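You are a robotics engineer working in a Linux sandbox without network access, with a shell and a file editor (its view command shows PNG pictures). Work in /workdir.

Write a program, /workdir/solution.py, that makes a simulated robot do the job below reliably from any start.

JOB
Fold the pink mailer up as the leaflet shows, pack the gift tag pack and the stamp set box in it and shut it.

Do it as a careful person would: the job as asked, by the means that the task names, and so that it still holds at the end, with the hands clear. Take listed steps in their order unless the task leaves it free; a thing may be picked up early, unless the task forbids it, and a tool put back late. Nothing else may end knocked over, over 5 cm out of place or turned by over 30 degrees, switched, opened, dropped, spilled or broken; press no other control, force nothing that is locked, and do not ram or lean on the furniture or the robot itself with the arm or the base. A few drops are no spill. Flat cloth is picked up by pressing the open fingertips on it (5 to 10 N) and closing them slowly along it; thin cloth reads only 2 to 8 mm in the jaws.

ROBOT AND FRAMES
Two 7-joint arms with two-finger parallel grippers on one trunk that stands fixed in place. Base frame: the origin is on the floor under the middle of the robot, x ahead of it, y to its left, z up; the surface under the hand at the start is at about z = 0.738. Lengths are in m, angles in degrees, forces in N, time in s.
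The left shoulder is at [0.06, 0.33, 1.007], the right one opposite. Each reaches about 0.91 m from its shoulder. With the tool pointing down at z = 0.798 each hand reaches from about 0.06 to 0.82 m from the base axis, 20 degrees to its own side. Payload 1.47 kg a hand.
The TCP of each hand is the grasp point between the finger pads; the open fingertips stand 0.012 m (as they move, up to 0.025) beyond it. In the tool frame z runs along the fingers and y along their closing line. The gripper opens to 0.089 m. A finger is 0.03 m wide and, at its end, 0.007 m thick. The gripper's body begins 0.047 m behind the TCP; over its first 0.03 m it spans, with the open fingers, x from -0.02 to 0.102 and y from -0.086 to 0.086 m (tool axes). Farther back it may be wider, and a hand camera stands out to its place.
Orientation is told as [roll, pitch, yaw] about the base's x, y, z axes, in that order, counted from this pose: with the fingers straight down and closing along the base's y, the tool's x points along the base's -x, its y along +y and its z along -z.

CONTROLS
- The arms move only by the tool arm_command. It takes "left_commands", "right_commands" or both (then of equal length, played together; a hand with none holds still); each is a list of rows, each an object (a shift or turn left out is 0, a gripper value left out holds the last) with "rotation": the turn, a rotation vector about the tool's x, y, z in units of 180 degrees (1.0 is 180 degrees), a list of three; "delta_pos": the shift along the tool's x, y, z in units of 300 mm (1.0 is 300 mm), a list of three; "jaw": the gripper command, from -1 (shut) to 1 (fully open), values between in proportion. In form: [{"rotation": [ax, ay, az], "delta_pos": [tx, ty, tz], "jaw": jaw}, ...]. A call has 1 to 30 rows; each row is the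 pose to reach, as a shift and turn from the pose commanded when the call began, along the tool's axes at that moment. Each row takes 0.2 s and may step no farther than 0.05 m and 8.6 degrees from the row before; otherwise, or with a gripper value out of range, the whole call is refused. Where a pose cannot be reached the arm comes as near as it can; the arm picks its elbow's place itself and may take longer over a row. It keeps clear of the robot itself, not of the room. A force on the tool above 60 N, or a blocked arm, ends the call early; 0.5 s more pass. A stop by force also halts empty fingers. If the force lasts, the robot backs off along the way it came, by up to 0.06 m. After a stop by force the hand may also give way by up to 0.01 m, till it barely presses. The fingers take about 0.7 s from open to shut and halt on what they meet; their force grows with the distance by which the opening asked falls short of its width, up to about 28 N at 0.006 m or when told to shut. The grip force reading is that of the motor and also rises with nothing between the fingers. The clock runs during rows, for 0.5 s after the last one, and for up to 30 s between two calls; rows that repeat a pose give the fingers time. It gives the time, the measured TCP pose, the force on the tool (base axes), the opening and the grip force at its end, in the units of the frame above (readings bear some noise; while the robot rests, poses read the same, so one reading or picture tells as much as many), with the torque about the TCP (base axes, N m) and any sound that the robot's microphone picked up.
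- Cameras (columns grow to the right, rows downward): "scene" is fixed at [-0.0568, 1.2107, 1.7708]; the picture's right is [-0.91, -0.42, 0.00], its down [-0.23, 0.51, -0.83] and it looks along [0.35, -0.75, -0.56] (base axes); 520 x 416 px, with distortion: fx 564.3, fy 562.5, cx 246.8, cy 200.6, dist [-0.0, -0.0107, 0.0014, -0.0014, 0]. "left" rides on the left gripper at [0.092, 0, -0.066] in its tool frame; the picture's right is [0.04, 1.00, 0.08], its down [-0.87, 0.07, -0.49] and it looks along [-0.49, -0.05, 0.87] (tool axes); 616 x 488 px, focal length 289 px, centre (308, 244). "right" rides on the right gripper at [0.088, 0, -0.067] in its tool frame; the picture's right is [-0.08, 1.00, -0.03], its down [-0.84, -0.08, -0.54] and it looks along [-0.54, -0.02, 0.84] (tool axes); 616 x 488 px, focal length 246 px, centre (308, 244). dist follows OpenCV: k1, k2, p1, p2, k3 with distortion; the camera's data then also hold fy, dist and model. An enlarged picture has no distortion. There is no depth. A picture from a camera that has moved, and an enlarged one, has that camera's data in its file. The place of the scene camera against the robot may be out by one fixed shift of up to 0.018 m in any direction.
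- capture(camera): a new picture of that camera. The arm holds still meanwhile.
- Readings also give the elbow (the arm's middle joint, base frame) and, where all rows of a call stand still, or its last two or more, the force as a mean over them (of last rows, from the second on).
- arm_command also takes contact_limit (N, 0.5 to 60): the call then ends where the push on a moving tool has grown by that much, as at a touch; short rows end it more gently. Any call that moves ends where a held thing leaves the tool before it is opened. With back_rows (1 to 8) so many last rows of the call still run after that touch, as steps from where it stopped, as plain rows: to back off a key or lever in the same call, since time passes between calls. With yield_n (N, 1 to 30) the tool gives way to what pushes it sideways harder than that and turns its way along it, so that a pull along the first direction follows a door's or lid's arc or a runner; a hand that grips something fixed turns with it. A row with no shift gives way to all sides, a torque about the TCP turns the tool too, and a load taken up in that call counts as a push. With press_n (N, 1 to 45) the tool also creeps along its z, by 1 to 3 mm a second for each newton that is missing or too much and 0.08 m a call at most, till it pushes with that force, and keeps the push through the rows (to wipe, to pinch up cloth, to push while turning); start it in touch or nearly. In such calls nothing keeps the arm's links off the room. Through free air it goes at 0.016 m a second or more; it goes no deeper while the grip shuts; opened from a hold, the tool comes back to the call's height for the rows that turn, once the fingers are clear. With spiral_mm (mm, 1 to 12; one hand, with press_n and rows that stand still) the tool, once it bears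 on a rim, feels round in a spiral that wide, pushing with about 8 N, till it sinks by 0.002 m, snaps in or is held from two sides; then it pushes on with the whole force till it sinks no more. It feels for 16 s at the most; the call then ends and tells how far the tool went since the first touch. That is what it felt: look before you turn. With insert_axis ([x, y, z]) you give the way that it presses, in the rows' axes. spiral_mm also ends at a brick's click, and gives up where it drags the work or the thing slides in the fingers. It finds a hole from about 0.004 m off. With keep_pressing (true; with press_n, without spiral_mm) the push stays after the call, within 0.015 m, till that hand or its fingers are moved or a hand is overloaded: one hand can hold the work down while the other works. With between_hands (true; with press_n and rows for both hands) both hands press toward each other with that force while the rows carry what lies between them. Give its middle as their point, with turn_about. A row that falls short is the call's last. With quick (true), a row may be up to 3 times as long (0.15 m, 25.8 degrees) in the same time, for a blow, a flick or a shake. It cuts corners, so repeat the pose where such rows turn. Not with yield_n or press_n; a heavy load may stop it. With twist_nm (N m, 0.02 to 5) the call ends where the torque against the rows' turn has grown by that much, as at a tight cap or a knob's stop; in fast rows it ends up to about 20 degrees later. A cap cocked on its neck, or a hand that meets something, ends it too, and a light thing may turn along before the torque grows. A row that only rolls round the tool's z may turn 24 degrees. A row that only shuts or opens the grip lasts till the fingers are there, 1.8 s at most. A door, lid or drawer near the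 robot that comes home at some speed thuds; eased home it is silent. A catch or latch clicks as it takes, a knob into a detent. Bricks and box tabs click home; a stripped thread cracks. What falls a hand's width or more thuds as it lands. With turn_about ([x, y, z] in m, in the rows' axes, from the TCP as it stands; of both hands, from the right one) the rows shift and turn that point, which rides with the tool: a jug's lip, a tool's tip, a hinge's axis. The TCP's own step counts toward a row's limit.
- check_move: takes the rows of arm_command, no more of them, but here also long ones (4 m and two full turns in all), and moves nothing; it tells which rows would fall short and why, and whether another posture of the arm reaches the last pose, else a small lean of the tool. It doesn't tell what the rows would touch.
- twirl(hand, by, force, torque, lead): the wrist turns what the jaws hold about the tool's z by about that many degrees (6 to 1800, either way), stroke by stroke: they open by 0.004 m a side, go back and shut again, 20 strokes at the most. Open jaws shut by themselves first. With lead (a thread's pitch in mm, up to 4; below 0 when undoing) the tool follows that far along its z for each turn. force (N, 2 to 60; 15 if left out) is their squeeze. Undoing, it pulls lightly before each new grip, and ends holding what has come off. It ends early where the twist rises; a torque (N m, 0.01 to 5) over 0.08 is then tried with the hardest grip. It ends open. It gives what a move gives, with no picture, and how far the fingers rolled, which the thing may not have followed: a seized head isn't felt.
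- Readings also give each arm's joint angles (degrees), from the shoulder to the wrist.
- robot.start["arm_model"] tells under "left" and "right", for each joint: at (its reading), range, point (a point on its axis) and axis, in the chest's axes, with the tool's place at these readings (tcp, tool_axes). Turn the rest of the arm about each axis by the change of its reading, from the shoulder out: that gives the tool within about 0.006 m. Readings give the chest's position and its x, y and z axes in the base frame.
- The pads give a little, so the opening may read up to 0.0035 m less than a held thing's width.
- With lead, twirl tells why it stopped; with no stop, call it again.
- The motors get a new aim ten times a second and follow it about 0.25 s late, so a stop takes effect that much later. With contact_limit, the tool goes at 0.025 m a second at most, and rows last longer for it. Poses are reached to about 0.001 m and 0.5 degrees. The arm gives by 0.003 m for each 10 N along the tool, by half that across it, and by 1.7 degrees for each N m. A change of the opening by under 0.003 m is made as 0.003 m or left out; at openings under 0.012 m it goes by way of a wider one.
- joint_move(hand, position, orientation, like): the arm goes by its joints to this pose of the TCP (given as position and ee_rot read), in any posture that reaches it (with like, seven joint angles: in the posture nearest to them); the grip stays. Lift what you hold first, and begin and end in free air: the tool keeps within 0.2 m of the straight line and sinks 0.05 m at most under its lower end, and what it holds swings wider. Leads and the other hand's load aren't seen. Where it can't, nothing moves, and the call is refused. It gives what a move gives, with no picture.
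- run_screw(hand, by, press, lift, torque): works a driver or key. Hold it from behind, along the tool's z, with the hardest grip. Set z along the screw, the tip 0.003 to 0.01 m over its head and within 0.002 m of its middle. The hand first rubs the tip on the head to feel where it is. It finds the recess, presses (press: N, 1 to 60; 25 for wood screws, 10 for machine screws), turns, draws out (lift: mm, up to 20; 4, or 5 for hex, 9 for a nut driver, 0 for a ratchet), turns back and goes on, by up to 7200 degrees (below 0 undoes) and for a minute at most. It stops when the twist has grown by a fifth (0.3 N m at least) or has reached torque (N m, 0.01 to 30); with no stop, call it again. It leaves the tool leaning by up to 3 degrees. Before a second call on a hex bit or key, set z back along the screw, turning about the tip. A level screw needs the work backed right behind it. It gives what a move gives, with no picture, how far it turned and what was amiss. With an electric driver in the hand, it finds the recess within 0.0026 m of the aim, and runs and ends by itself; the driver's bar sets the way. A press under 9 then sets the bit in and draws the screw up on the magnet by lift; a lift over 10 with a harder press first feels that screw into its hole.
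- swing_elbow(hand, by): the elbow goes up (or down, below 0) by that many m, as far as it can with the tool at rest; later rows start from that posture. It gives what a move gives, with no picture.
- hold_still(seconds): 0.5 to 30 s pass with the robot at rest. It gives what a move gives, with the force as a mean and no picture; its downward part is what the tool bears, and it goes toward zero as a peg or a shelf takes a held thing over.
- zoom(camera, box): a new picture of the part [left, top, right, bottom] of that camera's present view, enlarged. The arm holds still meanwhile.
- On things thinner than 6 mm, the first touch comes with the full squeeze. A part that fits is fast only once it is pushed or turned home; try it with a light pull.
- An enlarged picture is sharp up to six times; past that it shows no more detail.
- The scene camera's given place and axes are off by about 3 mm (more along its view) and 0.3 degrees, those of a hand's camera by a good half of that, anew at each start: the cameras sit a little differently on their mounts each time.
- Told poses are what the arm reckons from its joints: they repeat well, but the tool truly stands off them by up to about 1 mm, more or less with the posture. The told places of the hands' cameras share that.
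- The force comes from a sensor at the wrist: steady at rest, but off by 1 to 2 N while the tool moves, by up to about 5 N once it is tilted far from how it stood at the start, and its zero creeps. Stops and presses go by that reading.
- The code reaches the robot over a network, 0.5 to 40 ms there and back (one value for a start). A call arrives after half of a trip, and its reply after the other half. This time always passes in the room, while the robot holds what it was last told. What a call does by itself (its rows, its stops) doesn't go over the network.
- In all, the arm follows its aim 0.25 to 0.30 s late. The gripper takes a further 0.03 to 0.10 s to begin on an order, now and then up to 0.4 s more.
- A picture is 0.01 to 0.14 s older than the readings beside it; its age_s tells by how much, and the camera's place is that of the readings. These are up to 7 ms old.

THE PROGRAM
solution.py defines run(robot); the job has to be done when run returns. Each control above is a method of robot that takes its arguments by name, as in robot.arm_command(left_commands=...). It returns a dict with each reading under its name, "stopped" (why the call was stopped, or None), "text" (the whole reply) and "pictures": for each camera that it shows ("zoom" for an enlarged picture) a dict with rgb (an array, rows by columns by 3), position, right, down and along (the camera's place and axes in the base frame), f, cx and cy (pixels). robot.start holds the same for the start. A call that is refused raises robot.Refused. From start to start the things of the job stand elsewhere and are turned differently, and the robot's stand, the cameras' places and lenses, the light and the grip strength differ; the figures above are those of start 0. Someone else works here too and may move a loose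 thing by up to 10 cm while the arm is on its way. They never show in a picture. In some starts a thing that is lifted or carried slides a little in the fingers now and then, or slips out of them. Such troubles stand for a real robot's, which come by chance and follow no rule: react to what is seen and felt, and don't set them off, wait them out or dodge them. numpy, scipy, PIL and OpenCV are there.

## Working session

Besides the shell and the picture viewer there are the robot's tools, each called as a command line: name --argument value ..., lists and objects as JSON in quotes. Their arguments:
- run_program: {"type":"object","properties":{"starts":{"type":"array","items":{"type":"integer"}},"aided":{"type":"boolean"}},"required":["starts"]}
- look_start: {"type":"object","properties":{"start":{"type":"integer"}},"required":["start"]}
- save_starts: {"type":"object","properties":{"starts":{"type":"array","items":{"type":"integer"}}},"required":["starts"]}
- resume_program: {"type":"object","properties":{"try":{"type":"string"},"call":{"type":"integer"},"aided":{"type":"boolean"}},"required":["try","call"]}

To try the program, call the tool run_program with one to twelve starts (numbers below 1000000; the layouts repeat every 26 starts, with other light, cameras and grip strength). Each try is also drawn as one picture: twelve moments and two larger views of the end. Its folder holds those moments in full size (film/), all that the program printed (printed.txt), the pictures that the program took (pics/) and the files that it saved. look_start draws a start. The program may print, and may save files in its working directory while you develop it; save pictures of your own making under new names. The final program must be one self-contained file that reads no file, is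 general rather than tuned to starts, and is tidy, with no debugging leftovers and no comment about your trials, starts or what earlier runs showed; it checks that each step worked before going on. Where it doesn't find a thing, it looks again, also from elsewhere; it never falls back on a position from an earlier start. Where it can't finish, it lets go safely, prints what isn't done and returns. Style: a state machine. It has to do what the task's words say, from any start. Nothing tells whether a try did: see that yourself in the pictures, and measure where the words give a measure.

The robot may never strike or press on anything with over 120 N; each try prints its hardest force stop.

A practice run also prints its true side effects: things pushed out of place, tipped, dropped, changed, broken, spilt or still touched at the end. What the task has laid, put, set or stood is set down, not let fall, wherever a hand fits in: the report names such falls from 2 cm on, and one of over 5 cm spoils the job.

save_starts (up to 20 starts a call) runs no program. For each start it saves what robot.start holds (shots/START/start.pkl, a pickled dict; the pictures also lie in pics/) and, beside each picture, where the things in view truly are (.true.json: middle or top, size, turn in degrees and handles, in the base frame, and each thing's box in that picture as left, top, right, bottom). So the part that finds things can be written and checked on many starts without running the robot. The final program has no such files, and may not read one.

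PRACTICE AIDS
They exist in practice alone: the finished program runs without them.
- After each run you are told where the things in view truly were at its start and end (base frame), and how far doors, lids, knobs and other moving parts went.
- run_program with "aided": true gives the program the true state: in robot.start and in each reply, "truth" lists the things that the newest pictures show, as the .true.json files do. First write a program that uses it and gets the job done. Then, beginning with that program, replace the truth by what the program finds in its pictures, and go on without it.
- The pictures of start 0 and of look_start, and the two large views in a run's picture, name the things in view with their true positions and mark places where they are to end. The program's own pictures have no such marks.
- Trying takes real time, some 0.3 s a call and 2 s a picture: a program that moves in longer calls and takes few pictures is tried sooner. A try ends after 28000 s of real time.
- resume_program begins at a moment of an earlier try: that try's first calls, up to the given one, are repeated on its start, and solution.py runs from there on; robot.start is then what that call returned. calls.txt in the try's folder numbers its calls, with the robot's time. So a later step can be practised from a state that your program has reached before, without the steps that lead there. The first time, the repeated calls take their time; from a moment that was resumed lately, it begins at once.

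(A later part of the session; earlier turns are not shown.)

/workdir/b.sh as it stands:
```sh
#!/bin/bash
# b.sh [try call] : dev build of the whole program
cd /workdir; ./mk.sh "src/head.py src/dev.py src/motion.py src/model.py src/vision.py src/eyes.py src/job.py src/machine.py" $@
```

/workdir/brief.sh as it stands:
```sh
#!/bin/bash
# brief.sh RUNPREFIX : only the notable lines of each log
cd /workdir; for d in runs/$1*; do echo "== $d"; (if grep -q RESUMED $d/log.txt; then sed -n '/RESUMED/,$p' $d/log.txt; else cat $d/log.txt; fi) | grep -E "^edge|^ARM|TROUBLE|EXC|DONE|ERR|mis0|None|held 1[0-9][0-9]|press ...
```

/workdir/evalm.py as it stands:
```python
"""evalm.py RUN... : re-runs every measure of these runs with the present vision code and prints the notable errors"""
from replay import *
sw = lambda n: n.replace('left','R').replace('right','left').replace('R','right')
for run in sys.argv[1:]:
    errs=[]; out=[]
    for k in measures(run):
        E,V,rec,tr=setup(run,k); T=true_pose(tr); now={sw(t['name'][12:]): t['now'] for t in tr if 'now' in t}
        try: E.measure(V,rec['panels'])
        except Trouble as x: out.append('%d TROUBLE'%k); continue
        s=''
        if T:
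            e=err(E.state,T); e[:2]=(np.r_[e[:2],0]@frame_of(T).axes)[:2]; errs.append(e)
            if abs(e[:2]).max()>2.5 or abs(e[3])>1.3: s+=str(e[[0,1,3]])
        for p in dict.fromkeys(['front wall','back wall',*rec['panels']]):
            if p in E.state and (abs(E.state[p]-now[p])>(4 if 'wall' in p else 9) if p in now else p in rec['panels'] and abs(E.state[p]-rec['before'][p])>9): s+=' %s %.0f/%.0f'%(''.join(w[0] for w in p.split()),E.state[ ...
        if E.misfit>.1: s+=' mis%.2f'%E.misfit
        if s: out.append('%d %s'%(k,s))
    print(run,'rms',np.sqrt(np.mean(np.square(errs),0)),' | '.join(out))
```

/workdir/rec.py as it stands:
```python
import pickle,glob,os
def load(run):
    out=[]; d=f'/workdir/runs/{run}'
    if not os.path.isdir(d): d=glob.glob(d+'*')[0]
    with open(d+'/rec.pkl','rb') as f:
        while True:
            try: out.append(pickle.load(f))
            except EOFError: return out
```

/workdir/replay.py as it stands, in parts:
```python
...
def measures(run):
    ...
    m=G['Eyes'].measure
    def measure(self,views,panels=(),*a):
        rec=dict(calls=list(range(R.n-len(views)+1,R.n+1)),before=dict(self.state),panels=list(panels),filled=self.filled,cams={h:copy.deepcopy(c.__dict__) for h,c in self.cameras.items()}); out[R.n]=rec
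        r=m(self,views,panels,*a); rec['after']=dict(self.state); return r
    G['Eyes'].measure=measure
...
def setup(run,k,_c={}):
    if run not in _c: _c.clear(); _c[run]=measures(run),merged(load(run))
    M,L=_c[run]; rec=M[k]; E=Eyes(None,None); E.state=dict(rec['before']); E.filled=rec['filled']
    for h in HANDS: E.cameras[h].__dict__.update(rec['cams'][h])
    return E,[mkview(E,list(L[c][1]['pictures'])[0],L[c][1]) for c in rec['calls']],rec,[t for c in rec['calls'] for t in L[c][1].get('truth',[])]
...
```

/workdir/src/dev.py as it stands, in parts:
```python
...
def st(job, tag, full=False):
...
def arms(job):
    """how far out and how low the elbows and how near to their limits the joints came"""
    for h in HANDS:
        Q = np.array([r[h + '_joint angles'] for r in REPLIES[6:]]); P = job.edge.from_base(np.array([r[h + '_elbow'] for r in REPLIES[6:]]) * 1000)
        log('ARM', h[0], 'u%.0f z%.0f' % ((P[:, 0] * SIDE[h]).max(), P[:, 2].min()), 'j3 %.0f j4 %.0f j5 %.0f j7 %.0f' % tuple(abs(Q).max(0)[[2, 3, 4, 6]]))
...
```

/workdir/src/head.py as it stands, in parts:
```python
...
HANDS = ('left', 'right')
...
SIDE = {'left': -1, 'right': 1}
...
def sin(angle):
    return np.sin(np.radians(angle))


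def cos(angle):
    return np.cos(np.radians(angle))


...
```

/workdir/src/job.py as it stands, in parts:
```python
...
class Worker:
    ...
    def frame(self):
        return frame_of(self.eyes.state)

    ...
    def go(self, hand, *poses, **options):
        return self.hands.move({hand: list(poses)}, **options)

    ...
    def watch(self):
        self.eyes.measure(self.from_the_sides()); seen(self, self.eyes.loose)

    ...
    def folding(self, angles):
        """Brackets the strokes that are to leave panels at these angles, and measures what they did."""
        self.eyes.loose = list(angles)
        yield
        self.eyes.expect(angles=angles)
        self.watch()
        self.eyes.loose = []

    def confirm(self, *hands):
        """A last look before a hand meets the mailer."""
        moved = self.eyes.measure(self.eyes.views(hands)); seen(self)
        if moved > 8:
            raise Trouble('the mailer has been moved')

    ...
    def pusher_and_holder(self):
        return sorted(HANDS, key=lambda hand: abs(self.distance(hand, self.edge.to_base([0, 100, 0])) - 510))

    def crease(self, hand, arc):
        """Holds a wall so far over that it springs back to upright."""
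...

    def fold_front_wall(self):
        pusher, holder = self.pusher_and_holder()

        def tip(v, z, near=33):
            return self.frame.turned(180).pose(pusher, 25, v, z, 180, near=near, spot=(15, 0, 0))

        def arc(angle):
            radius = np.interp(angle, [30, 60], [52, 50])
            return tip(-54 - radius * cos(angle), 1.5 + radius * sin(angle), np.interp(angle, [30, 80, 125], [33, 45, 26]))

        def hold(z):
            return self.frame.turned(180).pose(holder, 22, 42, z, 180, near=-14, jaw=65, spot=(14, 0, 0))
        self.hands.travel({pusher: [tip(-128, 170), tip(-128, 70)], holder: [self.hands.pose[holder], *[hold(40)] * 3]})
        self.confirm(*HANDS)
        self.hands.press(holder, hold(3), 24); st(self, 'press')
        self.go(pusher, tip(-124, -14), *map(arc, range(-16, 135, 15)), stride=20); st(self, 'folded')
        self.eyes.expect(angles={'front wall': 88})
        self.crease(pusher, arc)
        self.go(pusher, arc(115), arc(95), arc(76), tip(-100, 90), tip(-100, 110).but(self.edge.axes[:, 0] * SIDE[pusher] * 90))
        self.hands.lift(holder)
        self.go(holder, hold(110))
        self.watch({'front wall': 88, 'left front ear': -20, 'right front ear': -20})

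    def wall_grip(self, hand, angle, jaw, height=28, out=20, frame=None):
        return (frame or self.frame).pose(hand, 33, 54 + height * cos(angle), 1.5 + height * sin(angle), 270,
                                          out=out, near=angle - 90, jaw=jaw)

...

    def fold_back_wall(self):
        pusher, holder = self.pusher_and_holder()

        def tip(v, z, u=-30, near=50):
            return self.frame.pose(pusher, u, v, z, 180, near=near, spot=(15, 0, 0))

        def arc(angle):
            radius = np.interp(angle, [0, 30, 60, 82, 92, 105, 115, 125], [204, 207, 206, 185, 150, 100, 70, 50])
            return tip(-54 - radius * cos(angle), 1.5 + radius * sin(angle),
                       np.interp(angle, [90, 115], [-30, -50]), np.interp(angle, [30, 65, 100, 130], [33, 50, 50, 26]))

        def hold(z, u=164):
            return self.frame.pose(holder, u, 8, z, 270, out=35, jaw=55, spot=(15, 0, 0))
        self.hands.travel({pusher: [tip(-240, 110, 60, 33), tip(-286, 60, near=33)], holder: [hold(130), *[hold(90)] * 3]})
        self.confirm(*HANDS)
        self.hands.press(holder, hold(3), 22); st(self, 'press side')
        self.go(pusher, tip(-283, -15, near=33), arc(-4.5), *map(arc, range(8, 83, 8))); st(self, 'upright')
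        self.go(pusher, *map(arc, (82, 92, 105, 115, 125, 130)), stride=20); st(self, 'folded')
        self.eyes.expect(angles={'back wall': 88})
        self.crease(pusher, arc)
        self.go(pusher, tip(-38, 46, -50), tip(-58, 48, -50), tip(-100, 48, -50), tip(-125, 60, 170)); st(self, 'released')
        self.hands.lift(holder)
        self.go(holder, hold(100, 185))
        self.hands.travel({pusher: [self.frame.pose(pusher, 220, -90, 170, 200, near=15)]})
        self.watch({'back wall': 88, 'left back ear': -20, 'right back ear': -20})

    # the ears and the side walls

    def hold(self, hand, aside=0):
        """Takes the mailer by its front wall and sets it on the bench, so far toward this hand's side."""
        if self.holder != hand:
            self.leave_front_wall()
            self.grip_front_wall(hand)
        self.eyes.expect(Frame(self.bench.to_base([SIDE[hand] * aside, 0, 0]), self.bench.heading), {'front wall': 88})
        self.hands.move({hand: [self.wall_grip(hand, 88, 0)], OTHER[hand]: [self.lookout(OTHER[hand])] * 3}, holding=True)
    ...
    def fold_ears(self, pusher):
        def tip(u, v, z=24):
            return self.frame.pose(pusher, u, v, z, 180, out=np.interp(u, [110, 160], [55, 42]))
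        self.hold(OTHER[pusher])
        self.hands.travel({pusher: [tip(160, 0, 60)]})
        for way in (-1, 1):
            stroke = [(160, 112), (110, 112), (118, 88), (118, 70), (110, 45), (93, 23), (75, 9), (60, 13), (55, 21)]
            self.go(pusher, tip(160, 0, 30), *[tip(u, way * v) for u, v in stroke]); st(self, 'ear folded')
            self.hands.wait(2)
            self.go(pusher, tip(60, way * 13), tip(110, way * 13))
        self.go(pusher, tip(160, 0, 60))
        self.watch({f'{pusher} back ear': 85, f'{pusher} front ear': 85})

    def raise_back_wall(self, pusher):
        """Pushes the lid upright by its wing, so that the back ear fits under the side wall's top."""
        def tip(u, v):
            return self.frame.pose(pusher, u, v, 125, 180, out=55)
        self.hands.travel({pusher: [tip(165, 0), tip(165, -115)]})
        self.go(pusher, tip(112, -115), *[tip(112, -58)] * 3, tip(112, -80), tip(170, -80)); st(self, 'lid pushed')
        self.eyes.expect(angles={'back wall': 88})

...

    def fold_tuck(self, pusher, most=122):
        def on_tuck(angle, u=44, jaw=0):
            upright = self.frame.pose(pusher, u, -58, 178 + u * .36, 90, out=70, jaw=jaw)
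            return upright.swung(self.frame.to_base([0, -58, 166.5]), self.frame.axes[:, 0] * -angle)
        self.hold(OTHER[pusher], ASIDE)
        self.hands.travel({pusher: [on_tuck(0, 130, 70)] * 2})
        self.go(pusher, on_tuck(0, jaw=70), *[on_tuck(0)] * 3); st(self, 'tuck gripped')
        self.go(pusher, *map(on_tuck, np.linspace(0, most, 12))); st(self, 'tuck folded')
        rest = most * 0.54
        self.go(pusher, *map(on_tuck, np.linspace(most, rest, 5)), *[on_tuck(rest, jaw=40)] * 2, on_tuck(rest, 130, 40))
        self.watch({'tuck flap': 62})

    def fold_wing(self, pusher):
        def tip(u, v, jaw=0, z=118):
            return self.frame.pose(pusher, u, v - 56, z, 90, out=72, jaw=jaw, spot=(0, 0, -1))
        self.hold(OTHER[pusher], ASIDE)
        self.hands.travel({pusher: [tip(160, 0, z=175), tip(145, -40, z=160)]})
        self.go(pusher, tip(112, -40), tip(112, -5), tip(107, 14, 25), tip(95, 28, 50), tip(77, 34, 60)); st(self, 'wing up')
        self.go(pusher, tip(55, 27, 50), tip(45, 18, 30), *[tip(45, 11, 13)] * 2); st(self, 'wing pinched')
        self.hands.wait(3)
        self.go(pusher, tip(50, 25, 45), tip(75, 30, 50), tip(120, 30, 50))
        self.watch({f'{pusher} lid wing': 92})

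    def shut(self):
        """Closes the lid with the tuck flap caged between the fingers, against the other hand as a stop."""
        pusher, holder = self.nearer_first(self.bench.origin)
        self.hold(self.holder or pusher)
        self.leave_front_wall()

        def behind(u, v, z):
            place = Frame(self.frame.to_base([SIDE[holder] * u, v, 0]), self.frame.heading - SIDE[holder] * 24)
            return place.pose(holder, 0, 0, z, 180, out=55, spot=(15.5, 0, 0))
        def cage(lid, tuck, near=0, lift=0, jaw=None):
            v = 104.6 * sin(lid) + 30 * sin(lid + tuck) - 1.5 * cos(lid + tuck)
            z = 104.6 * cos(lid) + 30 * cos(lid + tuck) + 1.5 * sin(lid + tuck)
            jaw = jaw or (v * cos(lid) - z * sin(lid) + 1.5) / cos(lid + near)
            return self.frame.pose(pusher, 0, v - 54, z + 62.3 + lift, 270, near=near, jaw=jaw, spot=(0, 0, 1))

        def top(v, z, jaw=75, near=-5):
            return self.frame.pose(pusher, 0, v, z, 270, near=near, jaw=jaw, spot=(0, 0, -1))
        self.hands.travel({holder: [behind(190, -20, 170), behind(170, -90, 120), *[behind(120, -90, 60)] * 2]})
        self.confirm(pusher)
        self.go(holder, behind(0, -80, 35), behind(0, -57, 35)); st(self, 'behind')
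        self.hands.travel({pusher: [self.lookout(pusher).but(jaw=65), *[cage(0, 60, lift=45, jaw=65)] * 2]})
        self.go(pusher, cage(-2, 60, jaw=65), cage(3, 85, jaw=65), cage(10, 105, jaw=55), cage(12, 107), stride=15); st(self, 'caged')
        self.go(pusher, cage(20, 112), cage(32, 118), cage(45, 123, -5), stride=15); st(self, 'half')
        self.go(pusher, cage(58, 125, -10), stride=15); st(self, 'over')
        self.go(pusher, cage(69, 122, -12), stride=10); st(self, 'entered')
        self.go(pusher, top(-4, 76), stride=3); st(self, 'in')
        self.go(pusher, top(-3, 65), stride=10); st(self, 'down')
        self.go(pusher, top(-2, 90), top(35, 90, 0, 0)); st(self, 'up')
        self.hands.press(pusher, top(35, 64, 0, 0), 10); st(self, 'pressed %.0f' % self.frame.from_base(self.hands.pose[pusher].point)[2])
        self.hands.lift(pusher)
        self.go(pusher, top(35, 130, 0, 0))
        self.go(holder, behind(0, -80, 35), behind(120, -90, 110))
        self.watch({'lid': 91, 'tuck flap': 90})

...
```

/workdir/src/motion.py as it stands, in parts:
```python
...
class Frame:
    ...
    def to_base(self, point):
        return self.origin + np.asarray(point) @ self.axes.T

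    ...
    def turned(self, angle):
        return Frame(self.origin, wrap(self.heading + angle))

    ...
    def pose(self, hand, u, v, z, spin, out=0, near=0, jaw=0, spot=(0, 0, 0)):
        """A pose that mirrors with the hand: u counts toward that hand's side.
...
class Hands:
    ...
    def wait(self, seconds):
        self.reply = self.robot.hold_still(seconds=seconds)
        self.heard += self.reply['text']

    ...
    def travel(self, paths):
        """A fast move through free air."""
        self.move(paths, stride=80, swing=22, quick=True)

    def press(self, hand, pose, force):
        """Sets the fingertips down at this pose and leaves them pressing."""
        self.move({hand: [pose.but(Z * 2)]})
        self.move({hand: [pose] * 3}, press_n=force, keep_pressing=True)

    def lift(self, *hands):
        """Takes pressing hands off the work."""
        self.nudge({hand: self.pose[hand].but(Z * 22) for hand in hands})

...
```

```bash
cd /workdir && python3 - <<'EOF'
s=open('src/job.py').read()
def between(a,b,new):
    global s
    i=s.index(a); j=s.index(b,i); s=s[:i]+new+s[j:]
between("    def fold_front_wall(self):","    def wall_grip(",'''    def sidelong(self, hand):
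        """The lean that keeps the wrist of a hand at the table's edge between the bases of the arms."""
        return SIDE[hand] * np.clip(self.edge.to_base([0, -180, 0])[1] * 0.15, -24, 24)

    def fold_front_wall(self):
        pusher, holder = self.pusher_and_holder()
        sidelong = self.sidelong(pusher) - 4

        def tip(v, z, near=33, out=sidelong, u=25):
            return self.frame.turned(180).pose(pusher, u, v, z, 180, out, near, spot=(15, 0, 0))

        def arc(angle):
            radius = np.interp(angle, [30, 60], [52, 50])
            return tip(-54 - radius * cos(angle), 1.5 + radius * sin(angle),
                       np.interp(angle, [30, 80, 125], [33, 45, 26]), np.interp(angle, [85, 125], [sidelong, 0]))

        def hold(z):
            return self.frame.turned(180).pose(holder, 22, 42, z, 180, near=-14, jaw=65, spot=(14, 0, 0))
        self.hands.travel({pusher: [tip(-128, 170, 20), tip(-128, 70)], holder: [self.hands.pose[holder], *[hold(40)] * 3]})
        self.confirm(*HANDS)
        self.hands.press(holder, hold(3), 24); st(self, 'press')
        with self.folding({'front wall': 88, 'left front ear': -20, 'right front ear': -20}):
            self.go(pusher, tip(-124, -14), *map(arc, range(-16, 135, 15)), stride=20); st(self, 'folded')
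            self.crease(pusher, arc)
            self.go(pusher, arc(115), arc(95), arc(76), tip(-105, 90), tip(-110, 120, 12, 0, 115))
            self.hands.lift(holder)
            self.go(holder, hold(110))

''')
between("    def fold_back_wall(self):","    # the ears and the side walls",'''    def fold_back_wall(self):
        """The push begins under the tuck flap.  It draws in only once the lid is steep, or the lid's crease would give."""
        pusher, holder = self.pusher_and_holder()
        sidelong = self.sidelong(pusher) + 4

        def tip(v, z, u=-50, near=50, out=0):
            return self.frame.pose(pusher, u, v, z, 180, out, near, spot=(15, 0, 0))

        def arc(angle):
            radius = np.interp(angle, [0, 30, 60, 82, 92, 105, 115, 125], [204, 207, 206, 185, 150, 100, 70, 50])
            return tip(-54 - radius * cos(angle), 1.5 + radius * sin(angle), np.interp(angle, [90, 115], [-30, -50]),
                       np.interp(angle, [30, 65, 100, 130], [33, 50, 50, 26]), np.interp(angle, [70, 115], [sidelong, 0]))

        def hold(z, u=164):
            return self.frame.pose(holder, u, 8, z, 270, out=35, jaw=55, spot=(15, 0, 0))
        self.hands.travel({pusher: [tip(-270, 130, 30, 20, sidelong / 2), tip(-286, 60, -30, 33, sidelong)],
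                           holder: [hold(130), *[hold(90)] * 3]})
        self.confirm(*HANDS)
        self.hands.press(holder, hold(3), 22); st(self, 'press side')
        with self.folding({'back wall': 88, 'left back ear': -20, 'right back ear': -20}):
            self.go(pusher, tip(-283, -15, -30, 33, sidelong), arc(-4.5), *map(arc, range(8, 83, 8))); st(self, 'upright')
            self.go(pusher, *map(arc, (82, 92, 105, 115, 125, 130)), stride=20); st(self, 'folded')
            self.crease(pusher, arc)
            self.go(pusher, tip(-38, 46), tip(-58, 48), tip(-100, 48), tip(-170, 90, 30, 15)); st(self, 'released')
            self.hands.lift(holder)
            self.go(holder, hold(100, 185))
            self.hands.travel({pusher: [tip(-160, 140, 180, 10), self.frame.pose(pusher, 220, -90, 170, 200, near=10)]})

''')
between("        for way in (-1, 1):\n            stroke","    def raise_back_wall",'''        stroke = [(160, 112), (110, 112), (118, 88), (118, 70), (110, 45), (93, 23), (75, 9), (60, 13), (55, 21)]
        with self.folding({f'{pusher} back ear': 85, f'{pusher} front ear': 85}):
            for way in (-1, 1):
                self.go(pusher, tip(160, 0, 30), *[tip(u, way * v) for u, v in stroke]); st(self, 'ear folded')
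                self.hands.wait(2)
                self.go(pusher, tip(60, way * 13), tip(110, way * 13))
            self.go(pusher, tip(160, 0, 60))

''')
between("        self.go(pusher, on_tuck(0, jaw=70)","    def fold_wing",'''        with self.folding({'tuck flap': 62}):
            self.go(pusher, on_tuck(0, jaw=70), *[on_tuck(0)] * 3); st(self, 'tuck gripped')
            self.go(pusher, *map(on_tuck, np.linspace(0, 122, 12))); st(self, 'tuck folded')
            self.go(pusher, *map(on_tuck, np.linspace(122, 66, 5)), *[on_tuck(66, jaw=40)] * 2, on_tuck(66, 130, 40))

''')
s=s.replace("def fold_tuck(self, pusher, most=122):","def fold_tuck(self, pusher):")
between("        self.go(pusher, tip(112, -40), tip(112, -5)","    def shut",'''        with self.folding({f'{pusher} lid wing': 92}):
            self.go(pusher, tip(112, -40), tip(112, -5), tip(107, 14, 25), tip(95, 28, 50), tip(77, 34, 60)); st(self, 'wing up')
            self.go(pusher, tip(55, 27, 50), tip(45, 18, 30), *[tip(45, 11, 13)] * 2); st(self, 'wing pinched')
            self.hands.wait(3)
            self.go(pusher, tip(50, 25, 45), tip(75, 30, 50), tip(120, 30, 50))

''')
i=s.index("        self.go(pusher, cage(-2, 60"); j=s.index("        self.watch({'lid': 91")
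s=s[:i]+"        with self.folding({'lid': 91, 'tuck flap': 90}):\n"+''.join('    '+l+'\n' for l in s[i:j].splitlines())+s[s.index('\n',j)+1:]
open('src/job.py','w').write(s)
EOF
sed -i "s/def measure(self,views,panels=(),\*a):/def measure(self,views,*a):\n        panels=a[0] if a else getattr(self,'loose',[])/; s/r=m(self,views,panels,\*a)/r=m(self,views,*a)/; s/E.filled=rec\['filled'\]/E.filled=rec['filled']; E.loose=rec['panels']/; s/E.measure(V,rec\['panels'\])/E.measure(V)/" replay.py evalm.py; ./b.sh; grep -n "ERR\|llw" runs/047_start8/log.txt | cut -c1-150 | head -30; sed -n '/^#269/,$p' runs/047_start8/log.txt | cut -c1-170
```

```text
25:  #109 see ERR(-1 3 1) -1 rbe=83/81 rfe=90/86
31:  #130 see ERR(3 1 1) -1 lbe=85/82 lfe=90/88
42:  #154 see ERR(0 3 1) 0
43:  #157 see ERR(2 3 1) 0
46:  #161 see ERR(-1 3 -1) -1
73:  #227 see ERR(0 3 -0) -1
78:#238 361s wing up L:F(-3 -0 -2)e(-1 0 0) R:F(3 1 1)e(2 1 1) M(508 -7 739) 10 t3 fw=91 llw=93 lid=3
79:#239 363s wing pinched L:F(-2 1 -1)e(0 0 1) R:F(2 -0 1)e(1 -0 0) M(507 -6 737) 10 t0 fw=88 llw=163 lid=-0 tf=62
80:  #243 see ERR(-1 3 1) -1 llw=105/93
81:#244 373s left M(509 -4 736) 10 t0 llw=93
82:  #247 see ERR(0 2 1) -1
83:  #250 see ERR(2 3 1) -1
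86:  #254 see ERR(-0 3 -0) -0
91:  #264 see ERR(1 3 -1) -0
```

```bash
cd /workdir && tail -15 runs/047_start8/log.txt | cut -c1-170; grep touched runs/047_*/log.txt runs/043_*/log.txt| cut -c6-60 | tr '\n' ' '
```

```text
#265 404s left R:F(-1 0 1)e(0 -0 0) M(485 135 736) 10 t0 rlw=93
#271 411s behind R:F(-2 0 2)e(0 -0 0) M(487 135 736) 10 t0
#273 416s caged L:F(0 0 3)e(0 1 1) R:F(-2 -0 2)e(0 -0 -0) M(486 134 736) 10 t0 bw=91 lid=12 tf=105
#274 418s half L:F(0 3 6)e(-0 2 3) R:F(-2 -2 2)e(-0 -1 -0) M(484 134 736) 9 t0 lid=43 tf=115
#275 420s over L:F(-0 2 4)e(-1 2 1) R:F(-2 -2 2)e(-0 -0 0) M(485 134 736) 10 t0 lid=56 tf=122
#276 420s entered L:F(-0 3 7)e(-1 2 3) R:F(-2 -2 3)e(0 -0 0) M(484 134 736) 9 t0 lid=64 tf=114
#277 425s in L:F(-0 -1 3)e(-0 -1 -0) R:F(-2 -0 2)e(0 0 0) M(493 134 736) 9 t0 lid=70 tf=104
#278 426s down L:F(-1 -0 4)e(-0 1 1) R:F(-2 -0 2)e(0 0 0) M(493 134 736) 9 t0 lid=85 tf=94
#279 428s up R:F(-2 0 2)e(0 0 0) M(493 135 736) 9 t0
#281 430s pressed 60 L:F(-1 -1 6)e(0 0 0) R:F(-2 0 2)e(0 0 0) M(494 134 736) 9 t0 lid=91 tf=88
  #287 see lid=90/91? tf=90/88?
DONE
ARM l u489 z401 j3 154 j4 181 j5 142 j7 156
ARM r u419 z406 j3 32 j4 148 j5 133 j7 146
real time 754
047_start4/log.txt:touched 744.9 047_start4/log.txt:touched 744.7 745.7 047_start5/log.txt:touched 740.5 047_start5/log.txt:touched 739.4 739.8 047_start8/log.txt:touched 735.3 047_start8/log.txt:touched 735.1 047_start8/log.txt:touched 735.0 735.3 043_start0/log.txt:touched 738.9 043_start0/log.txt:touched 738.6 043_start0/log.txt:touched 738.6 043_start0/log.txt:touched 738.7 738.6 043_start1/log.txt:touched 739.7 043_start1/log.txt:touched 739.2 043_start1/log.txt:touched 739.4 739.4 043_start2/log.txt:touched 745.3 043_start2/log.txt:touched 744.1 043_start2/log.txt:touched 745.9 043_start2/log.txt:touched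 745.4 744.3 043_start3/log.txt:touched 744.6 043_start3/log.txt:touched 744.7 745.3 
```

run_program --starts '[5,11,9,12]' --aided true

```text
start 5: the program ran to its end; ended at 370 s after 258 calls; force stops 0; side effects: none; picture: runs/051_start5/film.png
truly, at the start (base frame, m): pink mailer middle [0.579, -0.221, 0.74], turned -34.0 degrees; gift tag pack middle [0.467, 0.153, 0.747], turned -99.0 degrees; pink mailer inside top [0.581, -0.218, 0.742], turned -34.0 degrees; stamp set box middle [0.427, -0.426, 0.747], turned 29.0 degrees; pink mailer front wall middle [0.532, -0.291, 0.74], turned to 0.0 degrees (shut 90.0, open 0.0); pink mailer left lid wing middle [0.59, -0.027, 0.74], turned to 0.0 degrees (shut 90.0, open 0.0); pink mailer left front ear middle [0.442, -0.23, 0.74], turned to -0.0 degrees (shut 90.0, open 0.0); pink mailer left back ear middle [0.535, -0.092, 0.74], turned to 0.0 degrees (shut 90.0, open 0.0); pink mailer left inner wall middle [0.424, -0.118, 0.74], turned to 0.0 degrees (shut 90.0, open 0.0); pink mailer right front ear middle [0.623, -0.351, 0.74], turned to -0.0 degrees (shut 90.0, open 0.0); pink mailer left wall top middle [0.452, -0.136, 0.74], turned to 0.0 degrees (shut 90.0, open 0.0); plastic cup middle [0.331, -0.561, 0.789], turned 85.0 degrees; pink mailer left outer wall middle [0.48, -0.155, 0.74], turned to -0.0 degrees (shut 90.0, open 0.0); pen pot middle [0.53, 0.333, 0.791], turned -54.0 degrees; glue bottle middle [0.461, -0.648, 0.826], turned -65.0 degrees; pink mailer right outer wall middle [0.678, -0.288, 0.74], turned to -0.0 degrees (shut 90.0, open 0.0)
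truly, at the end (base frame, m): pink mailer middle [0.483, -0.18, 0.74], turned 89.0 degrees; gift tag pack middle [0.465, 0.145, 0.747], turned -99.0 degrees; pink mailer inside top [0.479, -0.18, 0.742], turned 89.0 degrees; stamp set box middle [0.424, -0.457, 0.747], turned 29.0 degrees; pink mailer left lid wing middle [0.428, -0.278, 0.854], turned to 1.3 degrees (shut 90.0, open 0.0); pink mailer right lid wing middle [0.431, -0.08, 0.854], turned to 0.5 degrees (shut 90.0, open 0.0); pink mailer tuck flap middle [0.43, -0.179, 0.933], turned to 1.1 degrees (shut 90.0, open 0.0); pink mailer right wall top middle [0.485, -0.095, 0.802], turned to 86.2 degrees (shut 90.0, open 0.0); pink mailer left wall top middle [0.482, -0.265, 0.802], turned to 85.8 degrees (shut 90.0, open 0.0); pink mailer lid middle [0.429, -0.179, 0.854], turned to 0.6 degrees (shut 90.0, open 0.0); pink mailer right outer wall middle [0.485, -0.091, 0.771], turned to 89.5 degrees (shut 90.0, open 0.0); pink mailer right front ear middle [0.515, -0.095, 0.77], turned to 89.5 degrees (shut 90.0, open 0.0); pink mailer left outer wall middle [0.482, -0.268, 0.771], turned to 89.6 degrees (shut 90.0, open 0.0); pink mailer right inner wall middle [0.485, -0.099, 0.772], turned to 93.1 degrees (shut 90.0, open 0.0); pink mailer left inner wall middle [0.482, -0.261, 0.772], turned to 93.5 degrees (shut 90.0, open 0.0); pink mailer left front ear middle [0.513, -0.265, 0.77], turned to 89.5 degrees (shut 90.0, open 0.0)
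truly, parts that move: pink mailer front wall turns from 90 (shut) to 0 (open) degrees: 0 at the start, 0 to 147.5 on the way, 89.4 at the end; pink mailer left lid wing turns from 90 (shut) to 0 (open) degrees: 0 at the start, 0 to 1.4 on the way, 1.3 at the end; pink mailer left front ear turns from 90 (shut) to 0 (open) degrees: -0 at the start, -29.6 to 150.7 on the way, 89.5 at the end; pink mailer left back ear turns from 90 (shut) to 0 (open) degrees: 0 at the start, -27.8 to 147.9 on the way, 89.5 at the end; pink mailer left inner wall turns from 90 (shut) to 0 (open) degrees: 0 at the start, 0 to 110.2 on the way, 93.5 at the end; pink mailer right front ear turns from 90 (shut) to 0 (open) degrees: -0 at the start, -29.6 to 154.9 on the way, 89.5 at the end; pink mailer left wall top turns from 90 (shut) to 0 (open) degrees: 0 at the start, -0.4 to 92.7 on the way, 85.8 at the end; pink mailer left outer wall turns from 90 (shut) to 0 (open) degrees: -0 at the start, -0 to 90.4 on the way, 89.6 at the end
While packing the items: the mailer has been moved
While packing the items: the left hand fell short of its place
While packing the items: the left hand fell short of its place

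start 11: the program ran to its end; ended at 415 s after 283 calls; force stops 0; side effects: none; picture: runs/051_start11/film.png
truly, at the start (base frame, m): pink mailer middle [0.546, -0.198, 0.738], turned -44.0 degrees; gift tag pack middle [0.494, -0.499, 0.746], turned 72.0 degrees; pink mailer inside top [0.549, -0.196, 0.74], turned -44.0 degrees; stamp set box middle [0.61, 0.163, 0.745], turned -146.0 degrees; plastic cup middle [0.333, -0.584, 0.787], turned 140.0 degrees; pink mailer left inner wall middle [0.412, -0.069, 0.738], turned to 0.0 degrees (shut 90.0, open 0.0); pink mailer left wall top middle [0.436, -0.092, 0.738], turned to 0.0 degrees (shut 90.0, open 0.0); pink mailer right front ear middle [0.567, -0.334, 0.738], turned to -0.0 degrees (shut 90.0, open 0.0); pink mailer front wall middle [0.488, -0.259, 0.738], turned to 0.0 degrees (shut 90.0, open 0.0); pink mailer left back ear middle [0.526, -0.063, 0.738], turned to 0.0 degrees (shut 90.0, open 0.0); pink mailer left outer wall middle [0.461, -0.116, 0.738], turned to -0.0 degrees (shut 90.0, open 0.0); pink mailer left lid wing middle [0.591, -0.009, 0.738], turned to 0.0 degrees (shut 90.0, open 0.0); pink mailer left front ear middle [0.41, -0.183, 0.738], turned to -0.0 degrees (shut 90.0, open 0.0); pink mailer right outer wall middle [0.632, -0.281, 0.738], turned to -0.0 degrees (shut 90.0, open 0.0); pink mailer right wall top middle [0.656, -0.305, 0.738], turned to 0.0 degrees (shut 90.0, open 0.0); pen pot middle [0.493, -0.706, 0.789], turned 128.0 degrees
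truly, at the end (base frame, m): pink mailer right wall top middle [0.513, -0.059, 0.8], turned to 84.8 degrees (shut 90.0, open 0.0); pink mailer left wall top middle [0.47, -0.224, 0.8], turned to 86.8 degrees (shut 90.0, open 0.0); pink mailer right lid wing middle [0.509, -0.069, 0.775], turned to 95.3 degrees (shut 90.0, open 0.0); pink mailer right outer wall middle [0.514, -0.056, 0.769], turned to 89.6 degrees (shut 90.0, open 0.0); pink mailer left lid wing middle [0.471, -0.215, 0.775], turned to 93.2 degrees (shut 90.0, open 0.0); pink mailer left outer wall middle [0.469, -0.228, 0.769], turned to 89.6 degrees (shut 90.0, open 0.0); pink mailer right inner wall middle [0.512, -0.063, 0.77], turned to 94.5 degrees (shut 90.0, open 0.0); pink mailer left inner wall middle [0.471, -0.221, 0.77], turned to 92.5 degrees (shut 90.0, open 0.0); pink mailer lid middle [0.491, -0.142, 0.797], turned to 91.3 degrees (shut 90.0, open 0.0); pink mailer front wall middle [0.544, -0.156, 0.769], turned to 89.2 degrees (shut 90.0, open 0.0); pink mailer back wall middle [0.44, -0.128, 0.769], turned to 91.2 degrees (shut 90.0, open 0.0); plastic cup middle [0.333, -0.584, 0.787], turned 140.0 degrees; water mister middle [0.698, 0.339, 0.849], turned -132.0 degrees
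truly, parts that move: pink mailer left inner wall turns from 90 (shut) to 0 (open) degrees: 0 at the start, 0 to 110.2 on the way, 92.5 at the end; pink mailer left wall top turns from 90 (shut) to 0 (open) degrees: 0 at the start, 0 to 93.4 on the way, 86.8 at the end; pink mailer right front ear turns from 90 (shut) to 0 (open) degrees: -0 at the start, -41.1 to 152.3 on the way, 89.5 at the end; pink mailer front wall turns from 90 (shut) to 0 (open) degrees: 0 at the start, 0 to 150.1 on the way, 89.2 at the end; pink mailer left back ear turns from 90 (shut) to 0 (open) degrees: 0 at the start, -26.6 to 148.4 on the way, 89.5 at the end; pink mailer left outer wall turns from 90 (shut) to 0 (open) degrees: -0 at the start, -0 to 90.4 on the way, 89.6 at the end; pink mailer left lid wing turns from 90 (shut) to 0 (open) degrees: 0 at the start, 0 to 163.5 on the way, 93.2 at the end; pink mailer left front ear turns from 90 (shut) to 0 (open) degrees: -0 at the start, -41.1 to 154.4 on the way, 89.5 at the end
The mailer is folded, packed and shut.

start 9: the program ran to its end; ended at 304 s after 197 calls; force stops 0; side effects: swap box front is still touched; picture: runs/051_start9/film.png
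truly, at the start (base frame, m): pink mailer middle [0.491, 0.041, 0.749], turned -118.0 degrees; gift tag pack middle [0.519, 0.318, 0.756], turned -125.0 degrees; pink mailer inside top [0.495, 0.039, 0.75], turned -118.0 degrees; stamp set box middle [0.606, -0.276, 0.755], turned -50.0 degrees; pink mailer left front ear middle [0.47, 0.176, 0.749], turned to -0.0 degrees (shut 90.0, open 0.0); pink mailer front wall middle [0.417, 0.081, 0.749], turned to 0.0 degrees (shut 90.0, open 0.0); pink mailer left outer wall middle [0.548, 0.146, 0.749], turned to -0.0 degrees (shut 90.0, open 0.0); pink mailer left wall top middle [0.564, 0.175, 0.749], turned to 0.0 degrees (shut 90.0, open 0.0); pink mailer left inner wall middle [0.579, 0.205, 0.749], turned to 0.0 degrees (shut 90.0, open 0.0); pink mailer right front ear middle [0.367, -0.016, 0.749], turned to -0.0 degrees (shut 90.0, open 0.0); pink mailer left back ear middle [0.616, 0.097, 0.749], turned to 0.0 degrees (shut 90.0, open 0.0); pink mailer back wall middle [0.566, 0.001, 0.749], turned to -0.0 degrees (shut 90.0, open 0.0); pink mailer right outer wall middle [0.435, -0.064, 0.749], turned to -0.0 degrees (shut 90.0, open 0.0); pink mailer right wall top middle [0.419, -0.094, 0.749], turned to 0.0 degrees (shut 90.0, open 0.0); pink mailer left lid wing middle [0.686, 0.049, 0.749], turned to 0.0 degrees (shut 90.0, open 0.0); pink mailer right back ear middle [0.513, -0.094, 0.749], turned to 0.0 degrees (shut 90.0, open 0.0)
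truly, at the end (base frame, m): pink mailer middle [0.502, 0.013, 0.749], turned 97.0 degrees; gift tag pack middle [0.519, 0.318, 0.756], turned -125.0 degrees; pink mailer front wall middle [0.557, 0.02, 0.779], turned to 87.9 degrees (shut 90.0, open 0.0); pink mailer left front ear middle [0.544, -0.069, 0.779], turned to 85.2 degrees (shut 90.0, open 0.0); pink mailer left back ear middle [0.48, -0.078, 0.78], turned to 81.4 degrees (shut 90.0, open 0.0); pink mailer left outer wall middle [0.516, -0.105, 0.749], turned to 0.7 degrees (shut 90.0, open 0.0); pink mailer back wall middle [0.446, 0.007, 0.779], turned to 85.5 degrees (shut 90.0, open 0.0); pink mailer right front ear middle [0.523, 0.104, 0.779], turned to 84.8 degrees (shut 90.0, open 0.0); pink mailer lid middle [0.441, 0.006, 0.862], turned to 1.0 degrees (shut 90.0, open 0.0); pink mailer left lid wing middle [0.452, -0.093, 0.862], turned to -0.9 degrees (shut 90.0, open 0.0); pink mailer right inner wall middle [0.49, 0.109, 0.81], turned to 65.2 degrees (shut 90.0, open 0.0); pink mailer right lid wing middle [0.429, 0.105, 0.862], turned to 1.4 degrees (shut 90.0, open 0.0); pink mailer right back ear middle [0.459, 0.097, 0.78], turned to 82.8 degrees (shut 90.0, open 0.0); pink mailer right outer wall middle [0.489, 0.12, 0.773], turned to 50.8 degrees (shut 90.0, open 0.0); pink mailer left inner wall middle [0.524, -0.171, 0.751], turned to 1.0 degrees (shut 90.0, open 0.0); pink mailer right wall top middle [0.487, 0.139, 0.8], turned to 49.5 degrees (shut 90.0, open 0.0)
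truly, parts that move: pink mailer left front ear turns from 90 (shut) to 0 (open) degrees: -0 at the start, -50.4 to 150.7 on the way, 85.2 at the end; pink mailer front wall turns from 90 (shut) to 0 (open) degrees: 0 at the start, 0 to 152.6 on the way, 87.9 at the end; pink mailer left outer wall turns from 90 (shut) to 0 (open) degrees: -0 at the start, -1.6 to 8.9 on the way, 0.7 at the end; pink mailer left wall top turns from 90 (shut) to 0 (open) degrees: 0 at the start, -0.3 to 1 on the way, 0.8 at the end; pink mailer left inner wall turns from 90 (shut) to 0 (open) degrees: 0 at the start, 0 to 1.2 on the way, 1 at the end; pink mailer right front ear turns from 90 (shut) to 0 (open) degrees: -0 at the start, -50.4 to 151.4 on the way, 84.8 at the end; pink mailer left back ear turns from 90 (shut) to 0 (open) degrees: 0 at the start, -32.1 to 146.2 on the way, 81.4 at the end; pink mailer back wall turns from 90 (shut) to 0 (open) degrees: -0 at the start, -0 to 149.2 on the way, 85.5 at the end

start 12: the program ran to its end; ended at 373 s after 274 calls; force stops 0; side effects: none; picture: runs/051_start12/film.png
truly, at the start (base frame, m): pink mailer middle [0.54, -0.027, 0.743], turned -100.0 degrees; gift tag pack middle [0.655, 0.308, 0.751], turned -158.0 degrees; pink mailer inside top [0.544, -0.028, 0.745], turned -100.0 degrees; stamp set box middle [0.516, -0.34, 0.751], turned -18.0 degrees; pink mailer left front ear middle [0.477, 0.095, 0.743], turned to -0.0 degrees (shut 90.0, open 0.0); pink mailer left wall top middle [0.567, 0.123, 0.743], turned to 0.0 degrees (shut 90.0, open 0.0); pink mailer left outer wall middle [0.561, 0.09, 0.743], turned to -0.0 degrees (shut 90.0, open 0.0); pink mailer left inner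 wall middle [0.573, 0.156, 0.743], turned to 0.0 degrees (shut 90.0, open 0.0); pink mailer right inner wall middle [0.506, -0.21, 0.743], turned to 0.0 degrees (shut 90.0, open 0.0); pink mailer right front ear middle [0.438, -0.119, 0.743], turned to -0.0 degrees (shut 90.0, open 0.0); pink mailer front wall middle [0.457, -0.012, 0.743], turned to 0.0 degrees (shut 90.0, open 0.0); pink mailer right wall top middle [0.512, -0.177, 0.743], turned to 0.0 degrees (shut 90.0, open 0.0); pink mailer right outer wall middle [0.518, -0.144, 0.743], turned to -0.0 degrees (shut 90.0, open 0.0); pink mailer left back ear middle [0.641, 0.065, 0.743], turned to 0.0 degrees (shut 90.0, open 0.0); pink mailer right back ear middle [0.602, -0.149, 0.743], turned to 0.0 degrees (shut 90.0, open 0.0); pink mailer back wall middle [0.623, -0.042, 0.743], turned to -0.0 degrees (shut 90.0, open 0.0)
truly, at the end (base frame, m): pink mailer middle [0.525, 0.116, 0.743], turned 81.0 degrees; gift tag pack middle [0.524, 0.152, 0.754], turned -99.0 degrees; pink mailer inside top [0.521, 0.117, 0.745], turned 81.0 degrees; stamp set box middle [0.511, 0.082, 0.754], turned -98.0 degrees; pink mailer left lid wing middle [0.457, 0.027, 0.857], turned to 1.3 degrees (shut 90.0, open 0.0); pink mailer right lid wing middle [0.488, 0.223, 0.857], turned to 1.3 degrees (shut 90.0, open 0.0); pink mailer tuck flap middle [0.495, 0.121, 0.922], turned to 61.3 degrees (shut 90.0, open 0.0); pink mailer left wall top middle [0.512, 0.032, 0.805], turned to 80.9 degrees (shut 90.0, open 0.0); pink mailer right wall top middle [0.539, 0.201, 0.805], turned to 86.4 degrees (shut 90.0, open 0.0); pink mailer lid middle [0.472, 0.125, 0.857], turned to 0.8 degrees (shut 90.0, open 0.0); pink mailer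 left outer wall middle [0.511, 0.029, 0.774], turned to 89.6 degrees (shut 90.0, open 0.0); pink mailer left inner wall middle [0.513, 0.036, 0.775], turned to 98.3 degrees (shut 90.0, open 0.0); pink mailer left front ear middle [0.542, 0.027, 0.773], turned to 89.5 degrees (shut 90.0, open 0.0); pink mailer right outer wall middle [0.539, 0.204, 0.774], turned to 89.5 degrees (shut 90.0, open 0.0); pink mailer right inner wall middle [0.538, 0.197, 0.775], turned to 92.9 degrees (shut 90.0, open 0.0); pink mailer right front ear middle [0.569, 0.196, 0.773], turned to 89.5 degrees (shut 90.0, open 0.0)
truly, parts that move: pink mailer left front ear turns from 90 (shut) to 0 (open) degrees: -0 at the start, -33.3 to 152.6 on the way, 89.5 at the end; pink mailer left wall top turns from 90 (shut) to 0 (open) degrees: 0 at the start, 0 to 97 on the way, 80.9 at the end; pink mailer left outer wall turns from 90 (shut) to 0 (open) degrees: -0 at the start, -0 to 90.4 on the way, 89.6 at the end; pink mailer left inner wall turns from 90 (shut) to 0 (open) degrees: 0 at the start, 0 to 109.3 on the way, 98.3 at the end; pink mailer right inner wall turns from 90 (shut) to 0 (open) degrees: 0 at the start, 0 to 100.6 on the way, 92.9 at the end; pink mailer right front ear turns from 90 (shut) to 0 (open) degrees: -0 at the start, -33.3 to 153.2 on the way, 89.5 at the end; pink mailer front wall turns from 90 (shut) to 0 (open) degrees: 0 at the start, 0 to 148.3 on the way, 89.1 at the end; pink mailer right wall top turns from 90 (shut) to 0 (open) degrees: 0 at the start, -0.4 to 99.2 on the way, 86.4 at the end
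While packing the items: stopped in row 13 (left hand): the held thing left the tool; the commanded pose is now the measured one
While packing the items: a finger met something beside the gift tag pack
While folding the tuck flap and the wings: stopped in row 10 (right hand): the arm was blocked; the commanded pose is now the measured one
```

```bash
cd /workdir && ./brief.sh 051
```

```text
== runs/051_start11
edge [ 371.2 -110.8  737.8] -14.5|#40 held 153 L:F(-2 2 23) L:w69.1 R:F(3 -4 8) fw=150 lfe=-41 rfe=-41|#69 held 152 L:F(-6 -1 21) R:F(3 -2 11) bw=148 lbe=-27 rbe=-27|#115 see ERR(-3 0 0) 0 rbe=84/82 rfe=87/86|#118 see ERR(-3 0 0) 0|#138 pressed 65 L:F(-1 2 -2) R:F(2 -5 17) bw=88 riw=92 rwt=88|#169 pressed 65 L:F(-3 -5 17) R:F(1 1 0) liw=95 lwt=85|slid -1.0|#192 down 3 L:F(0 1 -1) R:w46.4|slid 0.2|#210 down 4 L:w45.1|#272 entered L:F(0 1 -2) R:F(0 1 7) lid=68 tf=117|#277 pressed 60 L:F(-1 3 -2) R:F(0 0 5) lid=91 tf=88|DONE|ARM l u438 z389 j3 48 j4 145 j5 124 j7 142|ARM r u561 z264 j3 109 j4 172 j5 92 j7 135|real time 740|
== runs/051_start12
edge [376.5  -1.3 745.9] -9.0|#28 held 152 L:F(-1 3 23) R:F(3 -7 10) fw=148 lfe=-33 rfe=-33|#61 held 152 L:F(-5 -1 22) R:F(4 -2 15) bw=149 lbe=-29 rbe=-29|#126 pressed 66 L:F(-1 1 5) R:F(3 -4 17) bw=88 riw=98|#141 see ERR(2 3 -2) 1|#155 pressed 65 L:F(-1 -5 16) R:F(1 2 -1) liw=93 lwt=86|#174 TROUBLE pack>go>move: stopped in row 13 (left hand): the held thing left the tool; the commanded pose is now the measured one M(507 -21 743) -10 bw=90 fw=89 lbe=90 lfe=90 liw=93 llw=1 low=90 lwt=86 lid=1 riw=98 rlw=1 rwt=81 t|#190 TROUBLE pack>take: a finger met something beside the gift tag pack L:F(0 0 3) M(508 -21 743) -10 bw=90 fw=89 lbe=90 lfe=90 liw=93 llw=1 low=90 lwt=86 lid=1 rfe=90 riw=98 tf=1|slid 0.2|#215 down 5 L:w46.8|slid -2.2|#236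 down 3 R:w43.7|#259 TROUBLE fold_wing>travel>move: stopped in row 10 (right hand): the arm was blocked; the commanded pose is now the measured one M(525 116 744) -9 bw=90 fw=88 lbe=90 liw=93 llw=1 low=90 lwt=86 lid=1 rfe=90 riw=98 rlw=1 rwt=81 t|EXC RuntimeError('guard FLAPS') ['run:1393', 'run:1350', 'guard:99']|ARM l u334 z435 j3 39 j4 142 j5 75 j7 89|ARM r u543 z437 j3 86 j4 162 j5 114 j7 137|real time 638|
== runs/051_start5
edge [ 307.6 -153.9  744.5] -5.5|#16 down -1 R:w46.5|#37 see ERR(-3 -1 2) 0|#54 held 151 L:F(-3 -5 10) R:F(4 2 24) fw=148 lfe=-30 rfe=-30|#84 held 152 L:F(0 -4 10) R:F(4 -5 22) bw=148 lbe=-28 rbe=-28|#109 see ERR(0 4 2) 1 lbe=83/80 lfe=92/86|#155 pressed 64 L:F(0 1 4) R:F(1 -8 18) riw=94 rwt=87|#170 see ERR(1 3 0) 1|#185 pressed 64 L:F(-4 -4 15) liw=93 lwt=86|slid -2.8|#206 TROUBLE pack>confirm: the mailer has been moved L:w53.2 R:F(-1 -1 0) M(486 -183 740) -2 bw=90 fw=89 lbe=90 lfe=90 liw=93 llw=1 low=90 lwt=86 lid=1 riw=94 rwt=86 tf=1|#208 down -2 L:w53.2|#227 TROUBLE pack>go>move: the left hand fell short of its place L:w53.2 M(483 -180 740) -1 bw=90 fw=89 lbe=90 lfe=90 liw=93 llw=0 low=90 lwt=86 lid=1 riw=94 rwt=86 tf=1 left hand out of reach, approached as far as the arm can: ro|#229 down -1 L:F(0 0 2) L:w53.2|#248 TROUBLE pack>go>move: the left hand fell short of its place L:w53.2 M(483 -180 740) -1 bw=90 fw=89 lbe=90 lfe=90 liw=93 llw=0 low=90 lwt=86 lid=1 riw=94 rwt=86 tf=1 left hand out of reach, approached as far as the arm can: ro|#250 down -2 L:w53.2|EXC RuntimeError('guard PACK') ['run:1393', 'run:1350', 'guard:99']|ARM l u495 z386 j3 55 j4 140 j5 108 j7 152|ARM r u260 z372 j3 57 j4 156 j5 76 j7 93|real time 624|
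== runs/051_start9
edge [356.7  -4.  750.6] 7.0|#8 see ERR(1 -1 -3) 0|#11 see ERR(2 -1 -3) 0|#40 held 154 L:F(-2 -4 7) R:F(3 -3 24) fw=153 lfe=-50 rfe=-50|#70 held 151 L:F(-3 -3 10) R:F(7 -5 21) bw=149 lbe=-32 rbe=-32|#141 pressed 67 L:F(-3 -6 19) R:F(-1 1 2)|#145 see ERR(3 0 0) -1 low=55/90|#148 see ERR(3 1 0) -1|#167 pressed 65 L:F(-3 -5 18) R:F(0 1 2) bw=88 lbe=86 lfe=86 liw=70 low=51 lwt=50|#174 see ERR(2 0 0) -1|#193 pressed 65 L:F(2 -2 16) R:F(0 1 1) lbe=92 lfe=86 liw=69 low=55 lwt=49|EXC RuntimeError('guard SIDE_WALLS') ['run:1393', 'run:1350', 'guard:99']|ARM l u474 z438 j3 136 j4 161 j5 95 j7 132|ARM r u341 z452 j3 25 j4 126 j5 68 j7 98|real time 616|
```

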